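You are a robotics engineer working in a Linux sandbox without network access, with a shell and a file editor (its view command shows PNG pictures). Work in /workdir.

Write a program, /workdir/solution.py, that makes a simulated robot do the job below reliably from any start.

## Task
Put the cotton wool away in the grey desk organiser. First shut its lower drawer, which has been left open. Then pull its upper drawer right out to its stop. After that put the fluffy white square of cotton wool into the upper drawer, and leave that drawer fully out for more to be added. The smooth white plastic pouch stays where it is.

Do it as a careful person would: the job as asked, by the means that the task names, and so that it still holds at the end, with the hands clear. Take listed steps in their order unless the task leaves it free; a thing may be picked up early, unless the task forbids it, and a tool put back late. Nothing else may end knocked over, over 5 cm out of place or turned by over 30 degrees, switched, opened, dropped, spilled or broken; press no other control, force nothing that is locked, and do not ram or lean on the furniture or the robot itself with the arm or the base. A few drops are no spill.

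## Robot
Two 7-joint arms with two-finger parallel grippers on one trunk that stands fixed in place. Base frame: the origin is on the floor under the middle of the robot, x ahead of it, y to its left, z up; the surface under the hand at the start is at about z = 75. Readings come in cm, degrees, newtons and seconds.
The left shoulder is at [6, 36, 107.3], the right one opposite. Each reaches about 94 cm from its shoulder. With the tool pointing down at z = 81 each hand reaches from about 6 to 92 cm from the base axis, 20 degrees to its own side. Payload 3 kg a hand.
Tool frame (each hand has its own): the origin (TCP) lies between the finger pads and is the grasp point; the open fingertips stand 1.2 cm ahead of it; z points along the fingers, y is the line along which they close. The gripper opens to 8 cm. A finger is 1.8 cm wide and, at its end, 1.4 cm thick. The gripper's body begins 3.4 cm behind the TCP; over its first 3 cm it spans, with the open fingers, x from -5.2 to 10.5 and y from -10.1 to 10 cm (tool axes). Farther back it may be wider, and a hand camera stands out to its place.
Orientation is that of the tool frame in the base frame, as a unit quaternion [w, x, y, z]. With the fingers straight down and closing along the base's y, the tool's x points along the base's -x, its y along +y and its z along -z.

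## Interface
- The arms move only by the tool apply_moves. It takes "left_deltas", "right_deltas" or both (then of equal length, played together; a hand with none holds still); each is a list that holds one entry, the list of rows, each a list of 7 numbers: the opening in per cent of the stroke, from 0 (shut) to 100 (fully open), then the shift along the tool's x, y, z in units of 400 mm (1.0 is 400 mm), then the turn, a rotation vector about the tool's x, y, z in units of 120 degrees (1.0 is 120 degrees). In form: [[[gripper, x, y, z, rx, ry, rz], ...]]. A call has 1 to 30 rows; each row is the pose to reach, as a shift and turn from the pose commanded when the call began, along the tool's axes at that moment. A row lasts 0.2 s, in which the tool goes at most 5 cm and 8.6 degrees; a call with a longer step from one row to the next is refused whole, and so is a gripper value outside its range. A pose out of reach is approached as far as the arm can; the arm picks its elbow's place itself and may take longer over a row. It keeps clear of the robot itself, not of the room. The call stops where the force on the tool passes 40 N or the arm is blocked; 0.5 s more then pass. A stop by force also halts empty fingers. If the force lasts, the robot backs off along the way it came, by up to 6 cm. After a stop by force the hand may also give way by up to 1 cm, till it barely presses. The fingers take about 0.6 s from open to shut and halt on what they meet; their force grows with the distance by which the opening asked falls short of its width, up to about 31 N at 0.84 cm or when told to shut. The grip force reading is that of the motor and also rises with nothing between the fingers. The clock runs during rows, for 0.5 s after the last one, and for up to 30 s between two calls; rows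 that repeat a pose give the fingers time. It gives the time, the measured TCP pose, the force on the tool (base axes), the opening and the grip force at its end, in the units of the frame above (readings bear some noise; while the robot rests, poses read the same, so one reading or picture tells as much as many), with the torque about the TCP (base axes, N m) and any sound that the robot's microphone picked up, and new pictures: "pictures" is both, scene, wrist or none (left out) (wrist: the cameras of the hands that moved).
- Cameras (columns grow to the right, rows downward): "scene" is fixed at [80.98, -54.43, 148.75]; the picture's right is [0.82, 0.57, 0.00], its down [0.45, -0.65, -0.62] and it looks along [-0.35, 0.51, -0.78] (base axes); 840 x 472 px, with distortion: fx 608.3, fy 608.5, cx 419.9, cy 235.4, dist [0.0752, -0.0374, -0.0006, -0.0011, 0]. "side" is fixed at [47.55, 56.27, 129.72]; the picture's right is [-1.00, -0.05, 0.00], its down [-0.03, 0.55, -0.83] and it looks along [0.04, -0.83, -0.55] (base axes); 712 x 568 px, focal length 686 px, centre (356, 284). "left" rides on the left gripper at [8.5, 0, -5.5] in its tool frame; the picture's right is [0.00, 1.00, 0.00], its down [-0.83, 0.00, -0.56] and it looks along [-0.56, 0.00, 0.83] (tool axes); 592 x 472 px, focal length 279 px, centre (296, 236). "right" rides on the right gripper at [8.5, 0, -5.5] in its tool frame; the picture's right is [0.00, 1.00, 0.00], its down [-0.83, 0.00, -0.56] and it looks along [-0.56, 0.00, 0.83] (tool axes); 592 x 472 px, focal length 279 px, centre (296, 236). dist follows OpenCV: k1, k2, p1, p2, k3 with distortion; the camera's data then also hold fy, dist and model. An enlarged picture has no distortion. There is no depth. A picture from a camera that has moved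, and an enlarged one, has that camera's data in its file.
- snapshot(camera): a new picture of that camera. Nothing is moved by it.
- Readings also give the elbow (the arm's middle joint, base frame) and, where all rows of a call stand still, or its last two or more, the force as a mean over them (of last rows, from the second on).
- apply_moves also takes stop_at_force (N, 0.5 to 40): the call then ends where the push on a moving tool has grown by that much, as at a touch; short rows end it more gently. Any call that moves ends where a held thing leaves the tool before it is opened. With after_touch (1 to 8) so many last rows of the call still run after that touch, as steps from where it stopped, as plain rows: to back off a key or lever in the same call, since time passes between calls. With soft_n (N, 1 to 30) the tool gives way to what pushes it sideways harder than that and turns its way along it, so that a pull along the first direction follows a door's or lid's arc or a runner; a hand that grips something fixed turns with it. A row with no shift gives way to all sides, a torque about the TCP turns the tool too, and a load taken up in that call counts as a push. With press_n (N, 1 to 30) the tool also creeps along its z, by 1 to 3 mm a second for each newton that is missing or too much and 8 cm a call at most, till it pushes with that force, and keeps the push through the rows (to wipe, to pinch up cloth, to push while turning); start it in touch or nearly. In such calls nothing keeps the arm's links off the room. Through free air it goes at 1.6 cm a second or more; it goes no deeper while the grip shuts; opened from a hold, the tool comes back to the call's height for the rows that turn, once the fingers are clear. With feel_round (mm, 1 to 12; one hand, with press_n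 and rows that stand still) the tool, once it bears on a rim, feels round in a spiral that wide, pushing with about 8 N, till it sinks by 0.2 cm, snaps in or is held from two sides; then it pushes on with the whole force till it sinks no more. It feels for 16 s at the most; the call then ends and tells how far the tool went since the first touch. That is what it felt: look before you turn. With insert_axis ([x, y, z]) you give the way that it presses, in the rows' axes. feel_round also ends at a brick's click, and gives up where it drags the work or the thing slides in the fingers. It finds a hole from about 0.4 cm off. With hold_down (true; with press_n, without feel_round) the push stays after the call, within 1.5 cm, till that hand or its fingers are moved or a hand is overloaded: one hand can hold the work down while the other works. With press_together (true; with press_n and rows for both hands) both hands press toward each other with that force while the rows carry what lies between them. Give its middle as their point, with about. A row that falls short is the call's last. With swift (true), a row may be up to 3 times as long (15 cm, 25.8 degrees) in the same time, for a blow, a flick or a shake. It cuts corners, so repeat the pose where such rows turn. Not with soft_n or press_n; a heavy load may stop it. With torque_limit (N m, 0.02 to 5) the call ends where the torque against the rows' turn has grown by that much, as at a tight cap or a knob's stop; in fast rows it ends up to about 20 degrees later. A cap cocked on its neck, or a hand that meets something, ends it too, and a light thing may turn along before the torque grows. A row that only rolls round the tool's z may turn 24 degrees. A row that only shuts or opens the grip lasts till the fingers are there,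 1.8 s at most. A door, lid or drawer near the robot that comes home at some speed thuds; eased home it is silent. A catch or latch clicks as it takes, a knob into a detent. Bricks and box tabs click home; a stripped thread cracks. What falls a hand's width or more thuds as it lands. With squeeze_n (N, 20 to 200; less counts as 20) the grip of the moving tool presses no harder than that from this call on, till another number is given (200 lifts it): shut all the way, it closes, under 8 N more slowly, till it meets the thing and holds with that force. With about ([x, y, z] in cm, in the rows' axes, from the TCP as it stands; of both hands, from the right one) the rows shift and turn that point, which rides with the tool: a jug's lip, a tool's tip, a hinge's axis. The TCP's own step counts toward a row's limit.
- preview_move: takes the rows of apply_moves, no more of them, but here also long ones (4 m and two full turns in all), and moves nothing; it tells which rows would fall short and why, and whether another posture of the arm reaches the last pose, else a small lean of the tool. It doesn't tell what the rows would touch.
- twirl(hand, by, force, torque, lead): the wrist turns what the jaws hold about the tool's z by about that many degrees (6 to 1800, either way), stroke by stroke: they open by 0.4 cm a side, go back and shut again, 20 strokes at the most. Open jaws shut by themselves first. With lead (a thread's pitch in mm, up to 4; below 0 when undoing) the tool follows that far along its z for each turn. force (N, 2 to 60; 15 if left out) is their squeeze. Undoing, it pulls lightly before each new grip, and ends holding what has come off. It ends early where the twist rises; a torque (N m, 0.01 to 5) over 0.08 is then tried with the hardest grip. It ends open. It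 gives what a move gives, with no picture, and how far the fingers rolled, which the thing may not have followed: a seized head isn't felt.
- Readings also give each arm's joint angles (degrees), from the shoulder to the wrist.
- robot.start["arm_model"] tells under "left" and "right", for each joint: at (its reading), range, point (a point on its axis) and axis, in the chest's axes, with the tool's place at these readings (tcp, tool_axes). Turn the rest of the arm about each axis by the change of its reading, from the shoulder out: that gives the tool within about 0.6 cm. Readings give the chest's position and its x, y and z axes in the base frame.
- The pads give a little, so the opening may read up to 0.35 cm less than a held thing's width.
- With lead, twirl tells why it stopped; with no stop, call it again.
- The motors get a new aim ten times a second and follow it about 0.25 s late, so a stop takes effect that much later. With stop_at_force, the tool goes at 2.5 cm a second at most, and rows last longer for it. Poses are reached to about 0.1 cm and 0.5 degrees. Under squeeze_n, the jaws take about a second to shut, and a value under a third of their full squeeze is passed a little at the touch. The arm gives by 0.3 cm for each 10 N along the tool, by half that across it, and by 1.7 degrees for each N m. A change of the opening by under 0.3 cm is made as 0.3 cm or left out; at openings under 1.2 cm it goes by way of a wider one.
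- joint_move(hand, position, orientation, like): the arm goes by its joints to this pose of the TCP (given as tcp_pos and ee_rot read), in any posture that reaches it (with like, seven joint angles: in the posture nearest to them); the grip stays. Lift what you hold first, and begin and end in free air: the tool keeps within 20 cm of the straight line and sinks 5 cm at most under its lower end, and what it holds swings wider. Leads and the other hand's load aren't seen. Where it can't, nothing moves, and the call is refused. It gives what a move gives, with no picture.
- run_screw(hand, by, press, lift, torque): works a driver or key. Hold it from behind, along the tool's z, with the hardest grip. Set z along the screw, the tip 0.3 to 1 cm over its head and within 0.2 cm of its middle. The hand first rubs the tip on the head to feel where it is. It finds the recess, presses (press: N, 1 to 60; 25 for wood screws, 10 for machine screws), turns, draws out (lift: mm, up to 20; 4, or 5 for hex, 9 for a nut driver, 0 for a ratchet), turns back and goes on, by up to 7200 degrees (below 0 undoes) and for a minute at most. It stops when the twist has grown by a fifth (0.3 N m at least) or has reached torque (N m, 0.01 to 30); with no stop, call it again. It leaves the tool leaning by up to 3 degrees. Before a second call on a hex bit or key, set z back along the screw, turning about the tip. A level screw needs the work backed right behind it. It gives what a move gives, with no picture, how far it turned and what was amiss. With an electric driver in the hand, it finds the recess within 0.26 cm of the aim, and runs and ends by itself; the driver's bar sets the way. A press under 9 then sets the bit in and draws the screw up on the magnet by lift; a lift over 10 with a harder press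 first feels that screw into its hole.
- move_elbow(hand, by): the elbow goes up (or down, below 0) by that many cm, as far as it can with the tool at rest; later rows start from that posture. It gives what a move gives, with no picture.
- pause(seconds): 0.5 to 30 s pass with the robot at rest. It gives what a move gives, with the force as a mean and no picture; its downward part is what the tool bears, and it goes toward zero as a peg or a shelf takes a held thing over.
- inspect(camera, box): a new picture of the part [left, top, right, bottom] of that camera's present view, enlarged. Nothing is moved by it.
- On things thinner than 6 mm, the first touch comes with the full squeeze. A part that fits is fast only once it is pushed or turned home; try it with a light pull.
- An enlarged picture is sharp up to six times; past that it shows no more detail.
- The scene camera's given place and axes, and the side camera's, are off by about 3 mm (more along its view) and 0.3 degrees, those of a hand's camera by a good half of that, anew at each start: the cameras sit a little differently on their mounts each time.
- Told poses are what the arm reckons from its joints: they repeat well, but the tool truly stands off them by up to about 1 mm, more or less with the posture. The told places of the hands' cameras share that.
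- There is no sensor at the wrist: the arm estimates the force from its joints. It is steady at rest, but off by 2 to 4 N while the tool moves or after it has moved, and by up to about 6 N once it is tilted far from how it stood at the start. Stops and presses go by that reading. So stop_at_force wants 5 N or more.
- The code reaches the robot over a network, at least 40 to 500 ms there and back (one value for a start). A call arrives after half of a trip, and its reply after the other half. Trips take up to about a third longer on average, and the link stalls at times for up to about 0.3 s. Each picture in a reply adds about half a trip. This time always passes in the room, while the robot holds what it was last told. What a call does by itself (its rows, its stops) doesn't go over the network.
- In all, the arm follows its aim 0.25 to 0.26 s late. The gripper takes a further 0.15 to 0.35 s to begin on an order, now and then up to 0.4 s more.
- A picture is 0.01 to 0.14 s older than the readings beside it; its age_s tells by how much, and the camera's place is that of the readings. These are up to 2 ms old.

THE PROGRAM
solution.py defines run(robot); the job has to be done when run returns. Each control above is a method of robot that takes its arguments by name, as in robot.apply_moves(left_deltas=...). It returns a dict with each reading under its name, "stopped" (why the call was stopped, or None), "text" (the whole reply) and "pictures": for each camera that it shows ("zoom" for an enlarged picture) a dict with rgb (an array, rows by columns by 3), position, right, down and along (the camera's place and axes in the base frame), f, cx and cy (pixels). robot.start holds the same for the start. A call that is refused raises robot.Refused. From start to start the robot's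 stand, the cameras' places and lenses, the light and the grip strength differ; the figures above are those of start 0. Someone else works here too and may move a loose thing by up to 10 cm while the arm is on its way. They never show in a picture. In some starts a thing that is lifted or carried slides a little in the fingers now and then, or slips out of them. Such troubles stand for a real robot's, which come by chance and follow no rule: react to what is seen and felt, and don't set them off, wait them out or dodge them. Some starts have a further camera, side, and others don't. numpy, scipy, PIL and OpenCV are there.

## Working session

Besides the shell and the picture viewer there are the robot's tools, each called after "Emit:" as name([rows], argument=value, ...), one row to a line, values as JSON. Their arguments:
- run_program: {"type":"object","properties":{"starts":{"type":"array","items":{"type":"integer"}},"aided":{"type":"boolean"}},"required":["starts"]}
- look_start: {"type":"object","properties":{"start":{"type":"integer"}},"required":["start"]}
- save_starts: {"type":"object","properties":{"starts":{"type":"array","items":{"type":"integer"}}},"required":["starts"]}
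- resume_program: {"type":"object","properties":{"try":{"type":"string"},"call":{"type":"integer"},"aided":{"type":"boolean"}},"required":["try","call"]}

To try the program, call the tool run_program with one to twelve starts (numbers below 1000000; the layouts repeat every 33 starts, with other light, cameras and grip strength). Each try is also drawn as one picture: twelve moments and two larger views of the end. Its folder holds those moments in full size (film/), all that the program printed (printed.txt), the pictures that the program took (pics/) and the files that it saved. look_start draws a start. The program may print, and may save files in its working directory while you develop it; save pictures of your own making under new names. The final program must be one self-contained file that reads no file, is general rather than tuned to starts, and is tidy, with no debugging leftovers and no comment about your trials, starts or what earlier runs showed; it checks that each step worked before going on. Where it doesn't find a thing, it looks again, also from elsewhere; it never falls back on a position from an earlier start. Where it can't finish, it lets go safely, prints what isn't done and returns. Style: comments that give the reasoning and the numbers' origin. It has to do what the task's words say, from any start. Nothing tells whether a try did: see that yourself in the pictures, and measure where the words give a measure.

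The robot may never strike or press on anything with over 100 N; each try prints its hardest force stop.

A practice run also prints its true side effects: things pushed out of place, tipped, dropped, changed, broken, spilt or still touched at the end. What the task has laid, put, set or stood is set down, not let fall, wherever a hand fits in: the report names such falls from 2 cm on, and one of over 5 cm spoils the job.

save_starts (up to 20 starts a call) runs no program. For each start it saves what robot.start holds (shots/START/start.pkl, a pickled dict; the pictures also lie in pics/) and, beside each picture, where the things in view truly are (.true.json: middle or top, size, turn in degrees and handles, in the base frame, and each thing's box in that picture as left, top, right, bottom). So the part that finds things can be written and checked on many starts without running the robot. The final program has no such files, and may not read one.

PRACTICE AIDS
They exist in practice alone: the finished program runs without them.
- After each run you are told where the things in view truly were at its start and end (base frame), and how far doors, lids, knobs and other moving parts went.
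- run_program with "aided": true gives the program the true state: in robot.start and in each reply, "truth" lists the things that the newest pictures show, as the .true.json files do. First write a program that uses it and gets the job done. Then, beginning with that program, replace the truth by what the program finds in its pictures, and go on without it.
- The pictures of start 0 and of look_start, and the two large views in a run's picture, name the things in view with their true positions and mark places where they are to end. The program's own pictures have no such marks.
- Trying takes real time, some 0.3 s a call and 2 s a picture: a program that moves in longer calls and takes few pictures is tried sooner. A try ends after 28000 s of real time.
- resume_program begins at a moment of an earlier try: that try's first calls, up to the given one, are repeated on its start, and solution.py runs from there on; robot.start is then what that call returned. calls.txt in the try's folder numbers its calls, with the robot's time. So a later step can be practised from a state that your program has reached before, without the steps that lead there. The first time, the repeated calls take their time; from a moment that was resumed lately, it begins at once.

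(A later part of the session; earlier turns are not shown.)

Emit:
run_program(starts=[8,11,4], aided=true)

```text
start 8: the program ran to its end; ended at 18 s after 15 calls; force stops 0; side effects: none; picture: runs/012_start8/film.png
truly, at the start (base frame, cm): lower organiser drawer middle [60.9, -16.8, 76.7], slid to 9.0 (shut 0.0, open 13.0); upper organiser drawer middle [66.9, -16.9, 81.7], slid to 3.0 (shut 0.0, open 13.0); cotton wool middle [40.5, 0.5, 75.5], its own corners [[34.5, 7.1, 75.2], [34.3, -5.9, 75.3], [46.6, -6.2, 75.2], [46.7, 7.0, 75.2]], 100% lying open; upper organiser drawer inside top [67.0, -16.9, 80.6], turned -91.0 degrees; clear tape middle [58.3, 13.6, 75.9]; white plastic pouch middle [58.5, 20.3, 75.6]; desk organiser middle [70.1, -25.1, 80.5], turned -91.0 degrees
truly, at the end (base frame, cm): lower organiser drawer middle [60.9, -16.8, 76.7], slid to 9.0 (shut 0.0, open 13.0); upper organiser drawer middle [66.9, -16.9, 81.7], slid to 3.0 (shut 0.0, open 13.0); cotton wool middle [40.5, 0.5, 75.5], its own corners [[34.5, 7.1, 75.2], [34.3, -5.9, 75.3], [46.6, -6.2, 75.2], [46.7, 7.0, 75.2]], 100% lying open; upper organiser drawer inside top [67.0, -16.9, 80.6], turned -91.0 degrees; desk organiser middle [70.1, -25.1, 80.5], turned -91.0 degrees; white plastic pouch middle [58.5, 20.3, 75.6]; clear tape middle [58.3, 13.6, 75.9]
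truly, parts that move: lower organiser drawer slides from 0 (shut) to 130 (open) mm: 90 at the start, 90 to 90 on the way, 90 at the end; upper organiser drawer slides from 0 (shut) to 130 (open) mm: 30 at the start, 30 to 30 on the way, 30 at the end
11 13.9 find_organiser<hold_organiser r  0.8] g 7.96  [17, 65, 6, 28, -10, 80, -28] right hand out of reach, approached as far as the arm can: row 6 (row 6: the arm is stretched; short by 2.1 cm and 5.0 degrees)
13 15.7 find_organiser<hold_organiser r  0.9] g 7.96  [17, 65, 6, 28, -10, 80, -28] right hand out of reach, approached as far as the arm can: row 1 (row 1: the arm is stretched; short by 2.4 cm and 7.0 degrees)
15 17.9 hold_organiser<view_drawers r [8  0.1] g 0.0  [17, 65, 6, 28, -10, 80, -28] right hand out of reach, approached as far as the arm can: row 1 (row 1: the arm is stretched; short by 3.5 cm and 5.0 degrees)
Not done: the right hand did not get whe Not done: the right hand did not get where it was sent

start 11: the program crashed; ended at 21 s after 15 calls; force stops 0; side effects: organiser is still touched; picture: runs/012_start11/film.png
truly, at the start (base frame, cm): lower organiser drawer middle [74.3, -19.3, 76.7], slid to 9.0 (shut 0.0, open 13.0); upper organiser drawer middle [80.3, -18.7, 81.7], slid to 3.0 (shut 0.0, open 13.0); cotton wool middle [52.0, -4.5, 75.5], its own corners [[45.3, 1.3, 75.2], [46.6, -11.7, 75.3], [58.9, -10.5, 75.2], [57.5, 2.7, 75.2]], 100% lying open; upper organiser drawer inside top [80.4, -18.7, 80.6], turned -84.0 degrees; desk organiser middle [84.4, -26.5, 80.5], turned -84.0 degrees; clear tape middle [68.1, 10.6, 75.9]; white plastic pouch middle [67.5, 17.2, 75.6]
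truly, at the end (base frame, cm): lower organiser drawer middle [74.4, -19.3, 76.7], slid to 9.0 (shut 0.0, open 13.0); upper organiser drawer middle [80.4, -18.7, 81.7], slid to 3.0 (shut 0.0, open 13.0); cotton wool middle [52.0, -4.5, 75.5], its own corners [[45.3, 1.3, 75.2], [46.6, -11.7, 75.3], [58.9, -10.5, 75.2], [57.5, 2.7, 75.2]], 100% lying open; upper organiser drawer inside top [80.5, -18.7, 80.6], turned -84.0 degrees; desk organiser middle [84.5, -26.5, 80.5], turned -84.0 degrees; clear tape middle [68.1, 10.6, 75.9]; white plastic pouch middle [67.5, 17.2, 75.6]
truly, parts that move: lower organiser drawer slides from 0 (shut) to 130 (open) mm: 90 at the start, 90 to 90 on the way, 90 at the end; upper organiser drawer slides from 0 (shut) to 130 (open) mm: 30 at the start, 30 to 30 on the way, 30 at the end
Traceback (most recent call last):
  File "solution.py", line 655, in run
    with contextlib.redirect_stdout(b): _run(r)
                                        ~~~~^^^
  File "solution.py", line 612, in run
    job.shut_lower()
    ~~~~~~~~~~~~~~^^
  File "solution.py", line 483, in shut_lower
    if self.view_drawers().lower < PLAY:
       ~~~~~~~~~~~~~~~~~^^
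  File "solution.py", line 475, in view_drawers
    if moved < 2 and self.left.reply['right_contact_force'][2] > HOLD_N / 2:
                     ~~~~~~~~~~~~~~~^^^^^^^^^^^^^^^^^^^^^^^
KeyError: 'right_contact_force'

start 4: the program crashed; ended at 22 s after 15 calls; force stops 0; side effects: organiser is still touched; picture: runs/012_start4/film.png
truly, at the start (base frame, cm): lower organiser drawer middle [68.0, -21.6, 76.7], slid to 9.0 (shut 0.0, open 13.0); upper organiser drawer middle [74.0, -22.3, 81.7], slid to 3.0 (shut 0.0, open 13.0); cotton wool middle [49.4, -2.4, 75.5], its own corners [[44.1, 4.7, 75.2], [42.6, -8.2, 75.3], [54.8, -9.7, 75.2], [56.3, 3.4, 75.2]], 100% lying open; upper organiser drawer inside top [74.1, -22.3, 80.6], turned -96.0 degrees; desk organiser middle [76.4, -30.8, 80.5], turned -96.0 degrees; clear tape middle [68.4, 8.9, 75.9]; white plastic pouch middle [69.2, 15.5, 75.6]
truly, at the end (base frame, cm): lower organiser drawer middle [68.1, -21.6, 76.7], slid to 9.0 (shut 0.0, open 13.0); upper organiser drawer middle [74.0, -22.3, 81.7], slid to 3.0 (shut 0.0, open 13.0); cotton wool middle [49.4, -2.4, 75.5], its own corners [[44.1, 4.7, 75.2], [42.6, -8.2, 75.3], [54.8, -9.7, 75.2], [56.3, 3.4, 75.2]], 100% lying open; upper organiser drawer inside top [74.1, -22.3, 80.6], turned -96.0 degrees; desk organiser middle [76.4, -30.8, 80.5], turned -96.0 degrees; clear tape middle [68.4, 8.9, 75.9]; white plastic pouch middle [69.2, 15.5, 75.6]
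truly, parts that move: lower organiser drawer slides from 0 (shut) to 130 (open) mm: 90 at the start, 90 to 90 on the way, 90 at the end; upper organiser drawer slides from 0 (shut) to 130 (open) mm: 30 at the start, 30 to 30 on the way, 30 at the end
Traceback (most recent call last):
  File "solution.py", line 655, in run
    with contextlib.redirect_stdout(b): _run(r)
                                        ~~~~^^^
  File "solution.py", line 612, in run
    job.shut_lower()
    ~~~~~~~~~~~~~~^^
  File "solution.py", line 483, in shut_lower
    if self.view_drawers().lower < PLAY:
       ~~~~~~~~~~~~~~~~~^^
  File "solution.py", line 475, in view_drawers
    if moved < 2 and self.left.reply['right_contact_force'][2] > HOLD_N / 2:
                     ~~~~~~~~~~~~~~~^^^^^^^^^^^^^^^^^^^^^^^
KeyError: 'right_contact_force'
```

```bash
cd /workdir; ls dev runs; cat dev/build.sh; cat dev/p1_head.py dev/p2_org.py
```

```text
dev:
a.py
b.py
build.sh
clean.py
common.py
dbg.py
e1.py
e2.py
e3.py
e4.py
e5.py
e6.py
kin.py
lib0.py
m.png
m_left0.png
m_left1.png
m_left2.png
m_right0.png
m_right1.png
m_right2.png
m_scene0.png
m_scene1.png
m_scene2.png
mont.py
p1_head.py
p2_org.py
p3_wool.py
p4_hand.py
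p5_job.py
ref.npy
t1.py
t2.py
t3.py
t4.py
tri.py

runs:
003_start0
004_start0
006_start0
007_start0
008_start0
009_start0
010_start0
011_start0
012_start11
012_start4
012_start8
cd /workdir/dev; cat p1_head.py p2_org.py p3_wool.py p4_hand.py p5_job.py > clean.py; cat clean.py "$@" > ../solution.py; python3 -c "import ast;ast.parse(open('../solution.py').read())"
"""Shut the organiser's lower drawer, pull the upper one right out and put the cotton wool in it.

The organiser is loose and slides more easily than its drawers do, so the right hand presses it
down while the left hand works the drawers.  The wool is wider than the drawer: the right hand
pinches it up into a fold, lays the fold in and pats it down below the rim.  Everything is found
with the hand cameras, the only ones whose view the program can choose.

Lengths are in cm, angles in degrees, forces in N.  Places on the organiser are (u, v, h): u runs
inward from its front face, v to the left from the drawers' middle line, h up from the table.
"""
from typing import NamedTuple

import cv2
import numpy as np
from scipy import ndimage
from scipy.spatial.transform import Rotation

TABLE_Z = 75.0

# The organiser, measured in close pictures from several sides.
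DEPTH, HEIGHT, HALF_TOWER = 16.7, 11.0, 5.0   # the tower that holds the drawers
TOP_FLOOR = 10.5                              # the shallow dish on top of the tower
TRAY_END, TRAY_FRONT = -21.3, 4.7             # the open tray beside it: its far v, its front's h
HALF_DRAWER, TRAVEL = 4.6, 13.0
LOWER_H, UPPER_H = (0.35, 4.8), (5.35, 9.8)   # bottom and top of each drawer
DRAWER_FLOOR = 5.6                            # inside the upper drawer

WOOL_SIZE = (13.1, 14.3)                      # across its middle; the pouch is over 15 by 16
WOOL_THICK = 0.6

TIP = 1.2                                     # the fingertips stand this far ahead of the TCP
FREE_ROWS = 300                               # a hand's own fingers show below this picture row
WIDE = 8.0                                    # the jaws' full opening
ROW_TURN = np.radians(8.0)                    # a row may turn 8.6 degrees
HOLD_N = 26.0
DRAWER_N = 28.0
STOP_N = 7.0
OVERRUN = 0.5
PLAY = 0.25
PINCH = 5.6
CARRY_H = 19.0
# The two edges between a wide open finger and its black pad in a truly mounted camera's picture:
# for each end, pixels to the right of and below the picture's centre, and the depth.
PAD_EDGES = (((142.0, 77.5, 9.8), (164.0, 116.5, 8.4)), ((160.5, 117.5, 8.4), (143.5, 147.5, 9.4)))


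class Unfinished(Exception):
    """A step that could not be done."""


# ---------------------------------------------------------------------------------- geometry

def turn(axis, degrees):
    return Rotation.from_euler(axis, degrees, degrees=True).as_matrix()


def attitude(yaw=0.0, lean=0.0, spin=0.0):
    """Tool axes: fingers down, spun about their length, leant ahead, the whole turned by yaw."""
    return turn('z', yaw) @ turn('y', -lean) @ np.diag([-1.0, 1.0, -1.0]) @ turn('z', spin)


def unit(vectors):
    return vectors / (np.linalg.norm(vectors, axis=-1, keepdims=True) + 1e-12)


class View:
    """A hand camera's picture with the camera's place, corrected by its shift on the mount."""

    def __init__(self, picture, mount_shift=(0.0, 0.0, 0.0)):
        self.axes = np.array([picture['right'], picture['down'], picture['along']], float)
        self.eye = np.asarray(picture['position'], float) + np.asarray(mount_shift) @ self.axes
        self.f = picture['f']
        self.centre = np.array([picture['cx'], picture['cy']]) - 0.5
        self.rgb = np.asarray(picture['rgb'], np.float32)
        # Log brightness, so that contrasts are the same in any light.  It is 0 on the black mat,
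        # which fills the darkest part of every view of the organiser.
        level = np.log(cv2.GaussianBlur(self.rgb.mean(axis=2), (0, 0), 0.8) + 1.0)
        self.level = level - np.percentile(level[:FREE_ROWS], 12)

    def project(self, in_camera_axes):
        return self.centre + self.f * in_camera_axes[..., :2] / np.maximum(in_camera_axes[..., 2:],
                                                                           1e-3)

    def pixels(self, points):
        return self.project((points - self.eye) @ self.axes.T)

    def on_plane(self, pixels, z):
        rays = np.c_[(pixels - self.centre) / self.f, np.ones(len(pixels))] @ self.axes
        return self.eye + rays * (z - self.eye[2]) / np.minimum(rays[:, 2:], -1e-3)

    def shows(self, pixels):
        return ((pixels > 3) & (pixels < [self.level.shape[1] - 4, FREE_ROWS])).all(axis=-1)

    def level_at(self, pixels):
        return ndimage.map_coordinates(self.level, [pixels[..., 1], pixels[..., 0]], order=1,
                                       mode='nearest')

    def light_at(self, pixels):
        """-1 on the mat, 1 on whatever is clearly lighter, 0 out of sight."""
        return np.clip((self.level_at(pixels) - 0.4) / 0.25, -1.0, 1.0) * self.shows(pixels)


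def find_mount_shift(view):
    """How far the camera sits off its told place, from where the wide open fingers show."""
    ends = np.array(PAD_EDGES, float)
    ends[..., :2] *= ends[..., 2:] / view.f
    points = np.vstack([np.linspace(a, b, 12)[2:-2] for a, b in ends])
    points = np.vstack([points, points * [-1, 1, 1]])
    outward = np.sign(points[:, :1]) * [1, 0]
    shift = np.zeros(3)
    for step, count, span in ((0.1, 12, 3.0), (0.02, 6, 1.0)):
        trials = shift + step * (np.indices([2 * count + 1] * 3).reshape(3, -1).T - count)
        pixels = view.project(points - trials[:, None])
        contrast = view.level_at(pixels + span * outward) - view.level_at(pixels - span * outward)
        shift = trials[np.minimum(contrast, 0.8).mean(axis=1).argmax()]
    return shift


# ------------------------------------------------------------------------ seeing the organiser

class Organiser(NamedTuple):
    """Where the organiser stands, and how far each of its drawers is out."""
    x: float
    y: float
    yaw: float
    lower: float
    upper: float

    def place(self, points):
        return np.asarray(points, float) @ turn('z', self.yaw).T + [self.x, self.y, TABLE_Z]

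    def at(self, u, v, h):
        return self.place([u, v, h])

    def local(self, points):
        return (np.asarray(points, float) - [self.x, self.y, TABLE_Z]) @ turn('z', self.yaw)

    def boxes(self):
        """Lower drawer, upper drawer, tower, tray, and the space that the tray's back rises into."""
        return np.array([
            [[-self.lower, -HALF_DRAWER, LOWER_H[0]], [1, HALF_DRAWER, LOWER_H[1]]],
            [[-self.upper, -HALF_DRAWER, UPPER_H[0]], [1, HALF_DRAWER, UPPER_H[1]]],
            [[0, -HALF_TOWER, 0], [DEPTH, HALF_TOWER, HEIGHT]],
            [[0, TRAY_END, 0], [DEPTH, 0, TRAY_FRONT]],
            [[3, TRAY_END, TRAY_FRONT], [DEPTH, 0, HEIGHT]]])

    def covers(self, view, points):
        """For points given as (u, v, h): does the line of sight through each meet the organiser?"""
        eye = self.local(view.eye)
        steps = (self.boxes()[:, :, None] - eye) / (points - eye + 1e-9)
        return (steps.min(axis=1).max(axis=2) < steps.max(axis=1).min(axis=2)).any(axis=0)

    def outline(self, view):
        """Points of the outline in this view, the box of each and its outward way in the picture."""
        points, ways, owners = [], [], []
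        for owner, box in enumerate(self.boxes()[:4]):
            for a in range(3):
                run = np.arange(box[0, a] + 0.3, box[1, a] - 0.2, 0.4)
                for i, j in np.ndindex(2, 2):
                    edge = np.c_[run, np.tile([box[i, (a + 1) % 3], box[j, (a + 2) % 3]],
                                              (len(run), 1))]
                    points.append(np.roll(edge, a, axis=1))
                    ways += [a] * len(run)
                    owners += [owner] * len(run)
        points = np.vstack(points)
        aside = 0.1 * unit(np.cross(np.eye(3)[ways], points - self.local(view.eye)))
        side = self.covers(view, points - aside).astype(int) - self.covers(view, points + aside)
        pixels = view.pixels(self.place(points))
        outward = unit(view.pixels(self.place(points + side[:, None] * aside)) - pixels)
        keep = (side != 0) & view.shows(pixels)
        return points[keep], np.array(owners)[keep], outward[keep]


def outline_offsets(view, pixels, outward, reach):
    """How many pixels farther out the step from light to mat lies, and whether there is one."""
    offsets = np.arange(-reach - 2, reach + 2.01, 0.5)
    level = view.level_at(pixels[:, None] + offsets[:, None] * outward[:, None])
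    offsets, inside, outside = offsets[4:-4], level[:, :-8], level[:, 8:]
    drop = np.minimum(inside - outside, 0.5) * (outside < 0.5)
    rough = (drop * (1 - 0.4 * np.abs(offsets) / reach)).argmax(axis=1)
    # The edge lies where the plain brightness falls most steeply.
    slope = np.maximum(np.exp(level[:, 3:-5]) - np.exp(level[:, 5:-3]), 0)
    slope = slope ** 3 * (np.abs(offsets - offsets[rough, None]) <= 3) + 1e-9
    return slope @ offsets / slope.sum(axis=1), drop[np.arange(len(rough)), rough] > 0.2


def refine(view, organiser, reaches):
    """Draw the outline onto the picture's edges; also gives the share of it that lies on them."""
    for reach in reaches:
        points, owners, outward = organiser.outline(view)
        if len(points) < 40:
            return organiser, 0.0
        world = organiser.place(points)
        pixels = view.pixels(world)
        offsets, found = outline_offsets(view, pixels, outward, reach)
        out = -turn('z', organiser.yaw)[:, 0]
        motions = [np.array([1.0, 0, 0]), np.array([0, 1.0, 0]),
                   np.cross([0, 0, np.radians(1)], world - organiser.at(0, 0, 0)),
                   np.outer(owners == 0, out), np.outer(owners == 1, out)]
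        slopes = np.stack([((view.pixels(world + 0.01 * m) - pixels) * outward).sum(axis=1) / 0.01
                           for m in motions], axis=1)
        step = np.zeros(5)
        for _ in range(4):
            weights = found / (1 + ((offsets - slopes @ step) / (0.25 * reach)) ** 2)
            # The damping leaves alone what this view says nothing about.
            step = np.linalg.solve(slopes.T * weights @ slopes + np.diag([2, 2, 0.3, 10, 10]),
                                   slopes.T @ (weights * offsets))
        state = np.array(organiser) + step
        state[3:] = np.clip(state[3:], -0.1, TRAVEL + 0.5)
        organiser = Organiser(*state.tolist())
    return organiser, float(np.mean(found & (np.abs(offsets - slopes @ step) < 2)))


def with_drawers(view, organiser):
    """The same body with the drawer openings that best explain the light patch before the tower."""
    grid = np.mgrid[-16:1:0.5, -9:9:0.5, 5:6].reshape(3, -1).T
    # A drawer's inside can be as dark as the mat, so darkness counts for less than light.
    votes = np.maximum(view.light_at(view.pixels(organiser.place(grid))), -0.4)
    openings = np.arange(0.0, TRAVEL + 0.1)
    return max((organiser._replace(lower=a, upper=b) for a in openings for b in openings),
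               key=lambda trial: votes[trial.covers(view, grid)].sum())


def rough_places(view):
    """The likeliest few places of the body on the table: light within, mat all round."""
    within = [(u, v, HEIGHT) for u in (1, 5, 9, 13) for v in (-3.5, 0, 4)]
    within += [(0, v, h) for v in range(-20, -5, 2) for h in (2, 4)]
    around = [(u, v, 0) for u in (-1.5, -3) for v in range(-21, -7, 2)]
    around += [(u, v, h) for u in (0, 4, 8) for v in (TRAY_END - 2, HALF_TOWER + 2)
               for h in (0, HEIGHT if v > 0 else TRAY_FRONT + 1)]
    spots = np.mgrid[40:95:1.0, -50:20:1.0, 0:1].reshape(3, -1).T
    ranked = []
    for yaw in range(-32, 33, 4):
        score = 0.0
        for points, sign in ((within, 1), (around, -1)):
            pixels = view.pixels(spots[:, None] + Organiser(0, 0, yaw, 0, 0).place(points))
            score += sign * view.light_at(pixels).mean(axis=1)
        ranked.append((score.max(), Organiser(*spots[score.argmax(), :2], yaw, 0.0, 0.0)))
    return [organiser for _, organiser in sorted(ranked, reverse=True)[:4]]


def see_organiser(view, expected=None):
    """The organiser as this view shows it, or None.  It is sought afresh if not as expected."""
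    reaches = (12, 12, 8, 6, 4, 3, 3)
    fits = [refine(view, expected, reaches)] if expected else []
    if not fits or fits[0][1] < 0.7:
        fits += [refine(view, with_drawers(view, body), reaches) for body in rough_places(view)]
    organiser, share = max(fits, key=lambda fit: fit[1])
    return organiser if share > 0.55 else None
```

```bash
cd /workdir; cat dev/p3_wool.py dev/p4_hand.py dev/p5_job.py dev/dbg.py
```

```text
# ----------------------------------------------------------------------------- seeing the wool

class Wool(NamedTuple):
    centre: np.ndarray
    yaw: float      # the way its shorter side runs
    size: tuple     # along that way and across it
    whole: bool     # all of it was in the picture


def white_patches(view):
    """Outlines, in pixels, of the bright patches that have a crisp edge; the crispest first."""
    # In red the wool stands out best from the bluish pouch and the grey-green organiser.
    red = np.log(cv2.GaussianBlur(view.rgb[..., 0], (0, 0), 1.2) + 1.0)
    steep = np.hypot(*np.gradient(red))
    patches = []
    for cut in np.percentile(red[:FREE_ROWS], 99.5) - np.arange(0.1, 0.7, 0.05):
        mask = cv2.morphologyEx(np.uint8(red[:FREE_ROWS + 2] > cut), cv2.MORPH_OPEN,
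                                cv2.getStructuringElement(cv2.MORPH_ELLIPSE, (7, 7)))
        for contour in cv2.findContours(mask, cv2.RETR_EXTERNAL, cv2.CHAIN_APPROX_NONE)[0]:
            rim = contour[:, 0]
            seen = rim[view.shows(rim)]
            if len(seen) > 80:
                patches.append((np.percentile(steep[seen[:, 1], seen[:, 0]], 20), rim))
    patches.sort(key=lambda patch: -patch[0])
    return [rim for crispness, rim in patches if crispness > 0.03]


def see_wool(view, organiser):
    """The wool lying on the table, or None.  The pouch is too large to pass for it."""
    cut_off = None
    for rim in white_patches(view):
        ground = view.on_plane(rim, TABLE_Z + WOOL_THICK)
        flat = np.float32(ground[:, :2])
        moments = cv2.moments(flat)
        # Spread out it covers 175 square cm, folded half of that; the pouch covers 235.
        if not 45 < moments['m00'] < 205:
            continue
        if organiser.covers(view, organiser.local(0.8 * ground + 0.2 * ground.mean(0))).mean() > 0.5:
            continue
        centre = np.array([moments['m10'], moments['m01']]) / moments['m00']
        # A squarish shape's corners point where the area's fourth-order moment does.
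        z = (flat - centre) @ [1, 1j]
        wedges = (z.conj() * np.roll(z, -1)).imag
        yaw = np.degrees(np.angle(-np.sum(z ** 4 * wedges) * wedges.sum())) / 4
        size = np.ptp(ground @ turn('z', yaw), axis=0)[:2]
        if size[0] > size[1]:
            yaw, size = yaw - np.copysign(90, yaw), size[::-1]
        wool = Wool(centre, yaw, tuple(size), bool(view.shows(rim).all()))
        if wool.whole:
            return wool
        # A patch cut off by the picture's edge could be the pouch, which is bluer than the mat.
        inside = np.int32(0.5 * rim + 0.5 * rim.mean(axis=0))
        tint = view.rgb[inside[:, 1], inside[:, 0]].mean(0) / view.rgb[view.level < 0.15].mean(0)
        if cut_off is None and tint[2] < 1.03 * tint[0]:
            cut_off = wool
    return cut_off


# ------------------------------------------------------------------------------------- the arms

class Pose(NamedTuple):
    """A point on a hand's way; what is left out stays as it was."""
    position: np.ndarray = None
    axes: np.ndarray = None
    gap: float = None


class Hand:
    """One arm, moved by poses in the base frame, with its camera."""

    def __init__(self, robot, side):
        self.robot, self.side, self.reply = robot, side, robot.start
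        self.aim = Pose(self.position, self.axes, min(self.gap, WIDE))
        self.mount_shift = np.zeros(3)

    @property
    def position(self):
        return np.array(self.reply[f'{self.side}_tcp_pos'], float)

    @property
    def axes(self):
        return Rotation.from_quat(np.roll(self.reply[f'{self.side}_ee_rot'], -1)).as_matrix()

    @property
    def gap(self):
        return self.reply[f'{self.side}_finger_gap']

    @property
    def force(self):
        return np.array(self.reply[f'{self.side}_contact_force'], float)

    def look(self):
        self.reply = self.robot.snapshot(camera=self.side)
        return View(self.reply['pictures'][self.side], self.mount_shift)

    def calibrate(self):
        """The fingers must be wide open."""
        self.mount_shift = find_mount_shift(self.look())

    def move(self, *poses, stride=4.0, **options):
        """Go through the poses in straight lines, stride cm a row; False if stopped on the way."""
        way = [self.aim]
        for pose in poses:
            last = way[-1]
            goal = Pose(*(old if new is None else new for old, new in zip(last, pose)))
            shift = np.asarray(goal.position) - last.position
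            twist = Rotation.from_matrix(last.axes.T @ goal.axes).as_rotvec()
            count = int(max(np.linalg.norm(shift) / stride, np.linalg.norm(twist) / ROW_TURN)) + 1
            way += [Pose(last.position + s * shift,
                         last.axes @ Rotation.from_rotvec(s * twist).as_matrix(), goal.gap)
                    for s in np.arange(1, count + 1) / count]
        return all(self._play(way[i:i + 30], options) for i in range(1, len(way), 30))

    def _play(self, way, options):
        origin, axes, _ = self.aim
        rows = [[100.0 * pose.gap / WIDE, *((pose.position - origin) @ axes / 40).tolist(),
                 *(Rotation.from_matrix(axes.T @ pose.axes).as_rotvec(degrees=True) / 120).tolist()]
                for pose in way]
        self.reply = self.robot.apply_moves(**{f'{self.side}_deltas': [rows]}, **options)
        self.aim = way[-1]
        miss = np.linalg.norm(self.position - self.aim.position)
        skew = np.degrees(Rotation.from_matrix(self.axes.T @ self.aim.axes).magnitude())
        if self.reply['stopped'] or miss > 0.4 or skew > 1.5:
            # The robot now counts its rows from where the tool got to.
            self.aim = Pose(self.position, self.axes, self.aim.gap)
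        return not self.reply['stopped'] and miss < 1.0 and skew < 4.0

    def travel(self, *poses, **options):
        """A move through free air, which has to arrive."""
        if not self.move(*poses, **options):
            raise Unfinished(f'the {self.side} hand did not get where it was sent')

    def feel(self, position, force, stride=0.2):
        """Creep toward a position; True if something stopped the hand before it."""
        self.move(Pose(position), stride=stride, stop_at_force=force)
        return bool(self.reply['stopped'])

    def rise(self, z):
        self.move(Pose(np.r_[self.aim.position[:2], max(z, self.aim.position[2])]), stride=2.5)


# -------------------------------------------------------------------------------------- the job

class Job:
    def __init__(self, robot):
        self.left, self.right = Hand(robot, 'left'), Hand(robot, 'right')
        self.organiser = None
        self.holding = False

    def observe(self, hand):
        """Bring the organiser's place up to date; gives how far it has moved, inf if not seen."""
        before, now = self.organiser, see_organiser(hand.look(), self.organiser)
        if now is None:
            return np.inf
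        self.organiser = now
        corners = [(-TRAVEL, 0, 0), (DEPTH, 0, 0)]
        return np.abs(now.place(corners) - before.place(corners)).max() if before else 99.0

    def find_organiser(self):
        """Measure the organiser from close above its front, seeking it from on high if need be."""
        lookouts = [(60, -24, 106), (50, -24, 108), (60, -8, 106), (60, -40, 106)]
        known = self.organiser is not None
        for _ in range(10):
            if known:
                o = self.organiser
                self.right.move(Pose(o.at(-3, -3, 26), attitude(o.yaw), WIDE))
            elif lookouts:
                self.right.move(Pose(np.array(lookouts.pop(0), float), attitude(), WIDE))
            else:
                break
            moved = self.observe(self.right)
            if known and moved < 3:
                return
            known = np.isfinite(moved)
        raise Unfinished('the organiser was not found')

    def park_left(self):
        self.left.travel(Pose(np.array([48.0, 27.0, 103.0]), attitude(-20), WIDE))

    def prepare(self):
        self.park_left()
        self.right.travel(Pose(gap=WIDE))
        self.left.calibrate()
        self.right.calibrate()

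    def hold_organiser(self):
        """Press the right fingertips into the dish on the tower, nearly in line with the drawers."""
        hand = self.right
        for _ in range(4):
            self.find_organiser()
            o = self.organiser
            # Spun so that its camera is out of the left hand's way; leant for the sake of reach.
            axes = attitude(o.yaw, 12, -90)
            hand.travel(Pose(o.at(9, -2, 22), axes, 0.0))
            if 1.5 < self.observe(hand):
                continue
            self.organiser = o
            touch = o.at(9, -2, TOP_FLOOR + TIP)
            hand.travel(Pose(touch + [0, 0, 1.3]), stride=2.5)
            if hand.feel(touch - [0, 0, 0.8], 6) and abs(hand.position[2] - touch[2]) < 0.5:
                hand.move(Pose(), Pose(), Pose(), Pose(), press_n=HOLD_N, hold_down=True,
                          insert_axis=(-axes[2]).tolist())
                self.holding = hand.force[2] > HOLD_N / 2
                if self.holding:
                    return
            self.release_organiser()
        raise Unfinished('the organiser could not be held down')

    def release_organiser(self):
        self.right.rise(TABLE_Z + 24)
        self.holding = False

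    def view_drawers(self):
        """With the organiser held, measure both drawers from the left, where they show side-on."""
        for _ in range(3):
            if not self.holding:
                self.hold_organiser()
            o = self.organiser
            for u, v in ((-7, 13), (-12, 16)):
                self.left.travel(Pose(o.at(u, v, 23), attitude(o.yaw - 80, 15), WIDE))
                moved = self.observe(self.left)
                if np.isfinite(moved):
                    break
            if moved < 2 and self.left.reply['right_contact_force'][2] > HOLD_N / 2:
                return self.organiser
            self.park_left()
            self.release_organiser()
        raise Unfinished('the drawers could not be measured')

    def shut_lower(self):
        for _ in range(3):
            if self.view_drawers().lower < PLAY:
                return
            self.push_lower()
        if self.view_drawers().lower >= PLAY:
            raise Unfinished('the lower drawer does not go home')

    def push_lower(self):
        """Push the left end of the lower front with shut fingers, from ahead and to the left.

        The fingers are hardly longer than the upper drawer's overhang.  Coming in aslant keeps the
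        palm off that drawer, and turning the hand over keeps its camera off the table.
        """
        hand, o = self.left, self.organiser
        nose = 1.7  # the fingers' foremost corner is this far ahead of the TCP along u

        def pose(u, v, h, lean):
            return Pose(o.at(u - nose, v, h), attitude(o.yaw - 52, lean, 180), 0.0)

        half_turned = Pose(o.at(-14, 15, 23), attitude(o.yaw - 66, 25, 90), 0.0)
        # The wrist allows the full lean only once the arm is well stretched.
        begin = -o.lower - 1.5
        lean = 47 + 0.9 * begin
        hand.travel(half_turned, pose(min(begin, -9), 6, 15, 36), pose(min(begin, -7), 4.2, 3.5, lean))
        hand.move(pose(-1, 4.2, 3.5, 47), stride=0.5, stop_at_force=DRAWER_N)
        hand.feel(pose(OVERRUN, 4.2, 3.5, 47).position, STOP_N, stride=0.12)
        hand.travel(pose(-6, 8, 5, 41), pose(-9, 12, 17, 36), half_turned)

    def open_upper(self):
        for _ in range(3):
            self.pull_upper()
            if self.view_drawers().upper > TRAVEL - PLAY:
                return
        raise Unfinished('the upper drawer does not come out to its stop')

    def pull_upper(self):
        """Hook one finger of the wide open hand behind the upper drawer's front and draw it out."""
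        hand, o = self.left, self.organiser
        hook = -3.6  # the TCP's u, counted from the drawer's face, when the finger bears on it
        room = o.upper - 1.9  # the gap less the front wall and a finger's thickness
        if room < 0.2:
            raise Unfinished('the upper drawer is too far in for a finger')
        u = -o.upper + hook + min(room / 2 - 0.15, 1.0)
        axes = attitude(o.yaw - 90, 42)
        hand.travel(Pose(o.at(u - 1, 7, 16), axes, WIDE), Pose(o.at(u, 1.6, 12.3)))
        if not hand.feel(o.at(u, 1.6, 9.9), 6, stride=0.3):
            hand.feel(o.at(hook - TRAVEL + 1, 1.6, 9.9), DRAWER_N, stride=0.5)
            hand.feel(o.at(hook - TRAVEL - OVERRUN, 1.6, 9.9), STOP_N, stride=0.12)
            u = min(o.local(hand.position)[0] + 1.0, u)
        hand.travel(Pose(o.at(u, 1.6, o.local(hand.position)[2])), Pose(), Pose(o.at(u, 4, 16)),
                    stride=2.0)

    def find_wool(self):
        """End close above the wool, lined up with it, having just seen all of it from there."""
        hand = self.right
        lookouts = [(48, -2, 104), (38, -2, 104), (60, 0, 102), (44, -26, 104), (46, 12, 102)]
        wool = None
        for _ in range(12):
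            if wool:
                hand.rise(TABLE_Z + 16)
                hand.move(Pose(np.r_[wool.centre, TABLE_Z + 16], attitude(wool.yaw), PINCH))
            elif lookouts:
                hand.move(Pose(np.array(lookouts.pop(0), float), attitude(0, -10), PINCH))
            else:
                break
            before, wool = wool, see_wool(hand.look(), self.organiser)
            if before and wool and wool.whole and np.linalg.norm(wool.centre - before.centre) < 1.5:
                return wool
        raise Unfinished('the cotton wool was not found')

    def pick_wool(self):
        hand, wool = self.right, self.find_wool()
        touch = np.r_[wool.centre, TABLE_Z + WOOL_THICK + TIP]
        hand.travel(Pose(touch + [0, 0, 7], attitude(wool.yaw), PINCH), Pose(touch + [0, 0, 1]), stride=2.5)
        hand.feel(touch - [0, 0, 0.7], 5)
        hand.look()
        hand.move(Pose(gap=0.0))
        hand.move(Pose(np.r_[wool.centre, TABLE_Z + CARRY_H]), stride=2.0)
        hand.look()
        return hand.gap > 0.15

    def lay_wool(self):
        hand, o = self.right, self.organiser

        def pose(u, v, h, dip=0, roll=0, gap=None):
            o = self.organiser
            return Pose(o.at(u, v, h), turn('z', o.yaw) @ turn('x', roll) @ attitude(0, -dip), gap)

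        if not hand.move(pose(-6.8, 0, CARRY_H, dip=10), stride=2.0):
            return False
        hand.look()
        if not hand.move(pose(-6.8, 0, 16.2, dip=10), pose(-5.6, 0, 15.7, dip=10), pose(-6.2, 0, 13), stride=0.7):
            return False
        hand.look()
        hand.move(pose(-6.3, 3.0, 12.5), pose(-6.3, 2.4, 11.2, roll=18), pose(-6.2, -0.5, 9, roll=18),
                  stride=0.8)
        hand.look()
        hand.move(pose(-6.2, 0.1, 9.7, roll=10), Pose(gap=4.2), pose(-6.2, 0, 11.6), stride=1.0)
        hand.move(Pose(gap=WIDE))
        hand.rise(TABLE_Z + 16)
        hand.look()
        return True

    def pat_wool(self):
        hand, o = self.right, self.organiser
        hand.travel(Pose(o.at(-2.4, -0.8, 16), attitude(o.yaw)), Pose(gap=0.0))
        for u in (-2.4, -10.4, -6.4):
            hand.travel(Pose(o.at(u, -0.8, 13.5)), Pose(), Pose(o.at(u, -0.8, 11.5)), stride=2.0)
            hand.feel(o.at(u, -0.8, 8.3), 8, stride=0.5)
            hand.rise(TABLE_Z + 13.5)

    def stow_wool(self):
        self.park_left()
        self.release_organiser()
        self.find_organiser()
        for _ in range(3):
            if self.pick_wool() and self.lay_wool():
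                self.pat_wool()
                break
            self.right.move(Pose(gap=WIDE))
            self.right.rise(TABLE_Z + 24)
            self.right.look()
        self.right.rise(TABLE_Z + 20)
        self.find_organiser()


def run(robot):
    job = Job(robot)
    try:
        job.prepare()
        job.shut_lower()
        job.open_upper()
        job.stow_wool()
    except (Unfinished, robot.Refused) as reason:
        print('Not done:', reason)


# ---- practice logging
import pickle as _pk, sys as _sys, zlib as _zl
_run=run
class _Log:
    def __init__(s,r): s.r=r;s.start=r.start;s.Refused=r.Refused;s.n=0;s.shots=[]
    def __getattr__(s,name):
        def call(**k):
            o=getattr(s.r,name)(**k);s.n+=1
            f=_sys._getframe(1);st=[]
            while f and f.f_code.co_name!='run':
                if f.f_code.co_name not in('_play','<genexpr>','move','look','travel'):st.append(f.f_code.co_name)
                f=f.f_back
            who='<'.join(st[:2])
            if name=='apply_moves':
                h='left' if 'left_deltas' in k else 'right'
                x=[l[:150].replace('the force on the tool changed by as much as was asked','FELT').split(';')[0] if 'FELT' in l or 'changed by' in l else l[:200] for l in o['text'].split('\n') if not l.startswith(('left_','right_','chest','t:')) and 'joints allow' not in l]
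                print(s.n,o['t'],who,h[0],o[h+'_tcp_pos'],'F',o[h+'_contact_force'],'g',o[h+'_finger_gap'],('RF',o['right_contact_force']) if h=='left' and 'stop_at_force' in k else '',[int(a) for a in o[h+'_joint angles']],*x)
            for c,p in (o.get('pictures') or {}).items():
                s.shots.append(dict(p,cam=c,truth=o.get('truth'),name=who,call=s.n,read={a:b for a,b in o.items() if a.startswith(c)}))
                t={a['name']:a for a in o.get('truth') or []};w=t.get('cotton wool')
                print(s.n,'shot',len(s.shots)-1,who,[t[a]['now'] for a in t if 'now' in t[a]],w and (w['centre'],w['top_z']))
            return o
        return call
_so,_sw,_fm=see_organiser,see_wool,find_mount_shift
def see_organiser(v,e=None):
    o=_so(v,e);print('    org',o and (np.round(o,2).tolist(),round(refine(v,o,(3,))[1],2)));return o
def see_wool(*a,**k):
    o=_sw(*a,**k);print('    wool',o and [np.round(x,2).tolist() for x in o[:4]]);return o
_M=[]
def find_mount_shift(v):
    o=_fm(v);_M.append(o);print('    mount',o.round(2));return o
def run(robot):
    r=_Log(robot)
    import io,contextlib
    b=io.StringIO()
    try:
        with contextlib.redirect_stdout(b): _run(r)
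    finally:
        open('log.txt','w').write(b.getvalue())
        for p in r.shots:
            if len(_M)>1:p['mount']=_M[p['cam']=='right']
        _pk.dump(r.shots,open('shots.pkl','wb'))
        for l in b.getvalue().split('\n'):
            if any(k in l for k in('ot done','reach','held','sound','heard','left the','passed','block')):print(l[:40],l[-170:])
```

```bash
cd /workdir; cat runs/012_start8/log.txt | cut -c1-260; cat runs/012_start11/log.txt | cut -c1-260; cat dev/mont.py dev/t1.py dev/common.py; python3 dev/mont.py runs/012_start8 "[0,1,2,3,4,5]" 3 590
```

```text
1 1.7 park_left<prepare l [47.93, 26.96, 102.94] F [0.7, -0.3, 1.2] g 8.0  [14, -17, -2, 144, 0, 53, -7]
2 2.6 prepare r [52.32, -37.58, 102.8] F [-0.6, -0.1, -1.0] g 8.0  [-1, -11, 0, 138, 0, 53, -2]
3 shot 0 calibrate<prepare [9.0, 3.0] ([40.5, 0.5, 75.5], 75.7)
    mount [ 0.1  -0.02  0.26]
4 shot 1 calibrate<prepare [9.0, 3.0] ([40.5, 0.5, 75.5], 75.7)
    mount [ 0.08 -0.12  0.16]
5 5.0 find_organiser<hold_organiser r [59.96, -23.99, 105.91] F [-0.5, -2.8, -0.1] g 8.0  [4, 1, 7, 118, 0, 60, 12]
6 shot 2 observe<find_organiser [9.0, 3.0] ([40.5, 0.5, 75.5], 75.7)
    org ([62.04, -16.53, -0.75, 9.0, 2.96], 0.9)
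7 6.9 find_organiser<hold_organiser r [58.98, -19.5, 100.99] F [0.3, -2.2, -0.4] g 8.0  [7, 5, 10, 121, -1, 53, 18]
8 shot 3 observe<find_organiser [9.0, 3.0] ([40.5, 0.5, 75.5], 75.7)
    org ([61.93, -16.64, -0.41, 8.93, 2.92], 0.9)
9 10.4 hold_organiser<view_drawers r [70.94, -18.74, 97.01] F [-0.3, 0.0, 0.3] g 0.0  [0, 22, 16, 107, -14, 39, -64]
10 shot 4 observe<hold_organiser [9.0, 3.0] ([40.5, 0.5, 75.5], 75.7)
    org ([103.09, 3.02, -0.81, 0.0, 0.0], 0.75)
11 13.9 find_organiser<hold_organiser r [83.72, -10.4, 98.78] F [2.1, -0.7, 0.8] g 7.96  [17, 65, 6, 28, -10, 80, -28] right hand out of reach, approached as far as the arm can: row 6 (row 6: the arm is stretched; short by 2.1 cm and 5.0 degrees)
12 shot 5 observe<find_organiser [9.0, 3.0] ([40.5, 0.5, 75.5], 75.7)
    org ([102.79, -12.01, -0.67, 0.0, 0.0], 0.7)
13 15.7 find_organiser<hold_organiser r [83.72, -10.4, 98.77] F [2.0, -0.6, 0.9] g 7.96  [17, 65, 6, 28, -10, 80, -28] right hand out of reach, approached as far as the arm can: row 1 (row 1: the arm is stretched; short by 2.4 cm and 7.0 degrees)
14 shot 6 observe<find_organiser [9.0, 3.0] ([40.5, 0.5, 75.5], 75.7)
    org ([102.8, -13.38, -1.17, 0.0, 0.0], 0.72)
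15 17.9 hold_organiser<view_drawers r [83.79, -10.5, 98.75] F [1.6, -0.8, 0.1] g 0.0  [17, 65, 6, 28, -10, 80, -28] right hand out of reach, approached as far as the arm can: row 1 (row 1: the arm is stretched; short by 3.5 cm and 5.0 degrees)
Not done: the right hand did not get where it was sent
1 1.8 park_left<prepare l [48.05, 27.08, 102.92] F [1.8, -0.6, 0.2] g 8.0  [24, -17, -12, 143, -4, 53, -4]
2 2.7 prepare r [51.27, -31.77, 100.88] F [-0.4, 1.0, 0.3] g 8.0  [0, -11, 4, 141, 1, 50, 4]
3 shot 0 calibrate<prepare [9.0, 3.0] ([52.0, -4.5, 75.5], 75.7)
    mount [ 0.16  0.06 -0.18]
4 shot 1 calibrate<prepare [9.0, 3.0] ([52.0, -4.5, 75.5], 75.7)
    mount [0.14 0.14 0.02]
5 5.5 find_organiser<hold_organiser r [60.0, -24.1, 105.97] F [2.0, -1.7, 0.8] g 8.0  [3, 1, 8, 118, 0, 60, 12]
6 shot 2 observe<find_organiser [9.0, 3.0] ([52.0, -4.5, 75.5], 75.7)
    org ([75.24, -19.19, 6.25, 8.93, 6.36], 0.84)
7 8.3 find_organiser<hold_organiser r [72.58, -22.46, 101.06] F [1.7, -0.3, 1.4] g 8.0  [4, 26, 8, 91, -4, 62, 7]
8 shot 3 observe<find_organiser [9.0, 3.0] ([52.0, -4.5, 75.5], 75.7)
    org ([75.25, -19.2, 6.17, 8.94, 3.12], 0.9)
9 11.8 hold_organiser<view_drawers r [84.46, -20.28, 97.08] F [2.0, -0.8, -0.4] g 0.0  [-1, 48, 20, 66, -19, 56, -76]
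10 shot 4 observe<hold_organiser [9.0, 3.0] ([52.0, -4.5, 75.5], 75.7)
    org ([75.25, -19.12, 5.83, 10.81, 3.12], 0.57)
11 14.1 hold_organiser<view_drawers r [84.42, -20.21, 88.0] F [0.9, -0.1, 3.4] g 0.0  [0, 54, 18, 68, -20, 47, -75]
12 17.0 feel<hold_organiser r [84.41, -20.22, 86.63] F [0.1, 0.0, 4.8] g 0.0  [0, 55, 17, 68, -21, 46, -74] stopped in row 11 (right hand): FELT
13 18.5 hold_organiser<view_drawers r [84.5, -20.2, 86.43] F [-4.2, -2.0, 23.5] g 0.0  [0, 56, 17, 68, -21, 46, -74]
14 21.2 view_drawers<shut_lower l [66.82, -7.02, 97.92] F [2.0, 0.0, 1.5] g 8.0  [31, 34, 2, 85, 11, 49, -47]
15 shot 5 observe<view_drawers [9.0, 3.0] ([52.0, -4.5, 75.5], 75.7)
    org ([75.52, -19.09, 5.68, 9.21, 3.16], 0.91)
import sys,pickle,cv2,numpy as np
S=pickle.load(open(sys.argv[1]+'/shots.pkl','rb'))
idx=eval(sys.argv[2]) if len(sys.argv)>2 else range(len(S))
n=int(sys.argv[3]) if len(sys.argv)>3 else 3
W=int(sys.argv[4]) if len(sys.argv)>4 else 592;H=W*472//592
t=[]
for i in idx:
    im=S[i]['rgb'];k=min(W/im.shape[1],H/im.shape[0]);im=cv2.resize(im,None,fx=k,fy=k,interpolation=cv2.INTER_AREA)
    o=np.zeros((H,W,3),np.uint8);o[:im.shape[0],:im.shape[1]]=im[:H,:W]
    cv2.putText(o,f"{i} {S[i].get('name') or ''}",(5,20),0,.6,(255,255,0),2);t.append(o)
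while len(t)%n:t.append(t[0]*0)
cv2.imwrite('/workdir/dev/m.png',np.vstack([np.hstack(t[i:i+n]) for i in range(0,len(t),n)])[...,::-1])
print([(i,s['cam'],s['rgb'].shape[:2]) for i,s in enumerate(S)])
import time
exec(open('p1_head.py').read()+open('p2_org.py').read())
from common import load
import os
def truth_org(T):
    u=T['upper organiser drawer'];l=T['lower organiser drawer']
    c=np.array(T['cotton wool']['centre']) if 'cotton wool' in T else None
    ax=u['axis'];yaw=np.degrees(np.arctan2(-ax[1],-ax[0]))
    o=(np.array(u['centre'])+turn('z',yaw)@[u['now']-8.0,0,0]+np.array(l['centre'])+turn('z',yaw)@[l['now']-8.0,0,0])/2
    return Organiser(o[0],o[1],yaw,l['now'],u['now'])
def draw(v,o):
    im=np.clip(v.rgb*1.3,0,255).astype(np.uint8).copy()
    if o:
        for p in v.pixels(o.place(o.outline(v)[0])): cv2.circle(im,(int(round(p[0])),int(round(p[1]))),1,(255,0,0),-1)
    return im
if __name__=='__main__':
  E=[];ims=[]
  for s in sorted(map(int,os.listdir('../shots'))):
    d,T=load(s);m=find_mount_shift(View(d['pictures']['right']));ims+=[m,find_mount_shift(View(d['pictures']['left']))];v=View(d['pictures']['right'],m);t=truth_org(T);t0=time.time()
    o=see_organiser(v)
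    n=len(t.outline(v)[0])
    if o and n>135: e=np.array(o)-t;E.append(e)
    if n>135:print(s,n,m.round(2),o and (e.round(2).tolist(),round(refine(v,o,(3,))[1],2)),round(time.time()-t0,1))
  print(np.median(E,0),np.std(E,0))
  print(np.mean(ims,0),np.std(ims,0),np.abs(ims).max(0))
import pickle,json,glob,numpy as np
def load(s):
    d=pickle.load(open(f'/workdir/shots/{s}/start.pkl','rb'))
    T={}
    for f in glob.glob(f'/workdir/shots/{s}/pics/*.true.json'):
        for t in json.load(open(f))['things']: T[t['name']]=t
    return d,T
[(0, 'left', (472, 592)), (1, 'right', (472, 592)), (2, 'right', (472, 592)), (3, 'right', (472, 592)), (4, 'right', (472, 592)), (5, 'right', (472, 592)), (6, 'right', (472, 592))]
```

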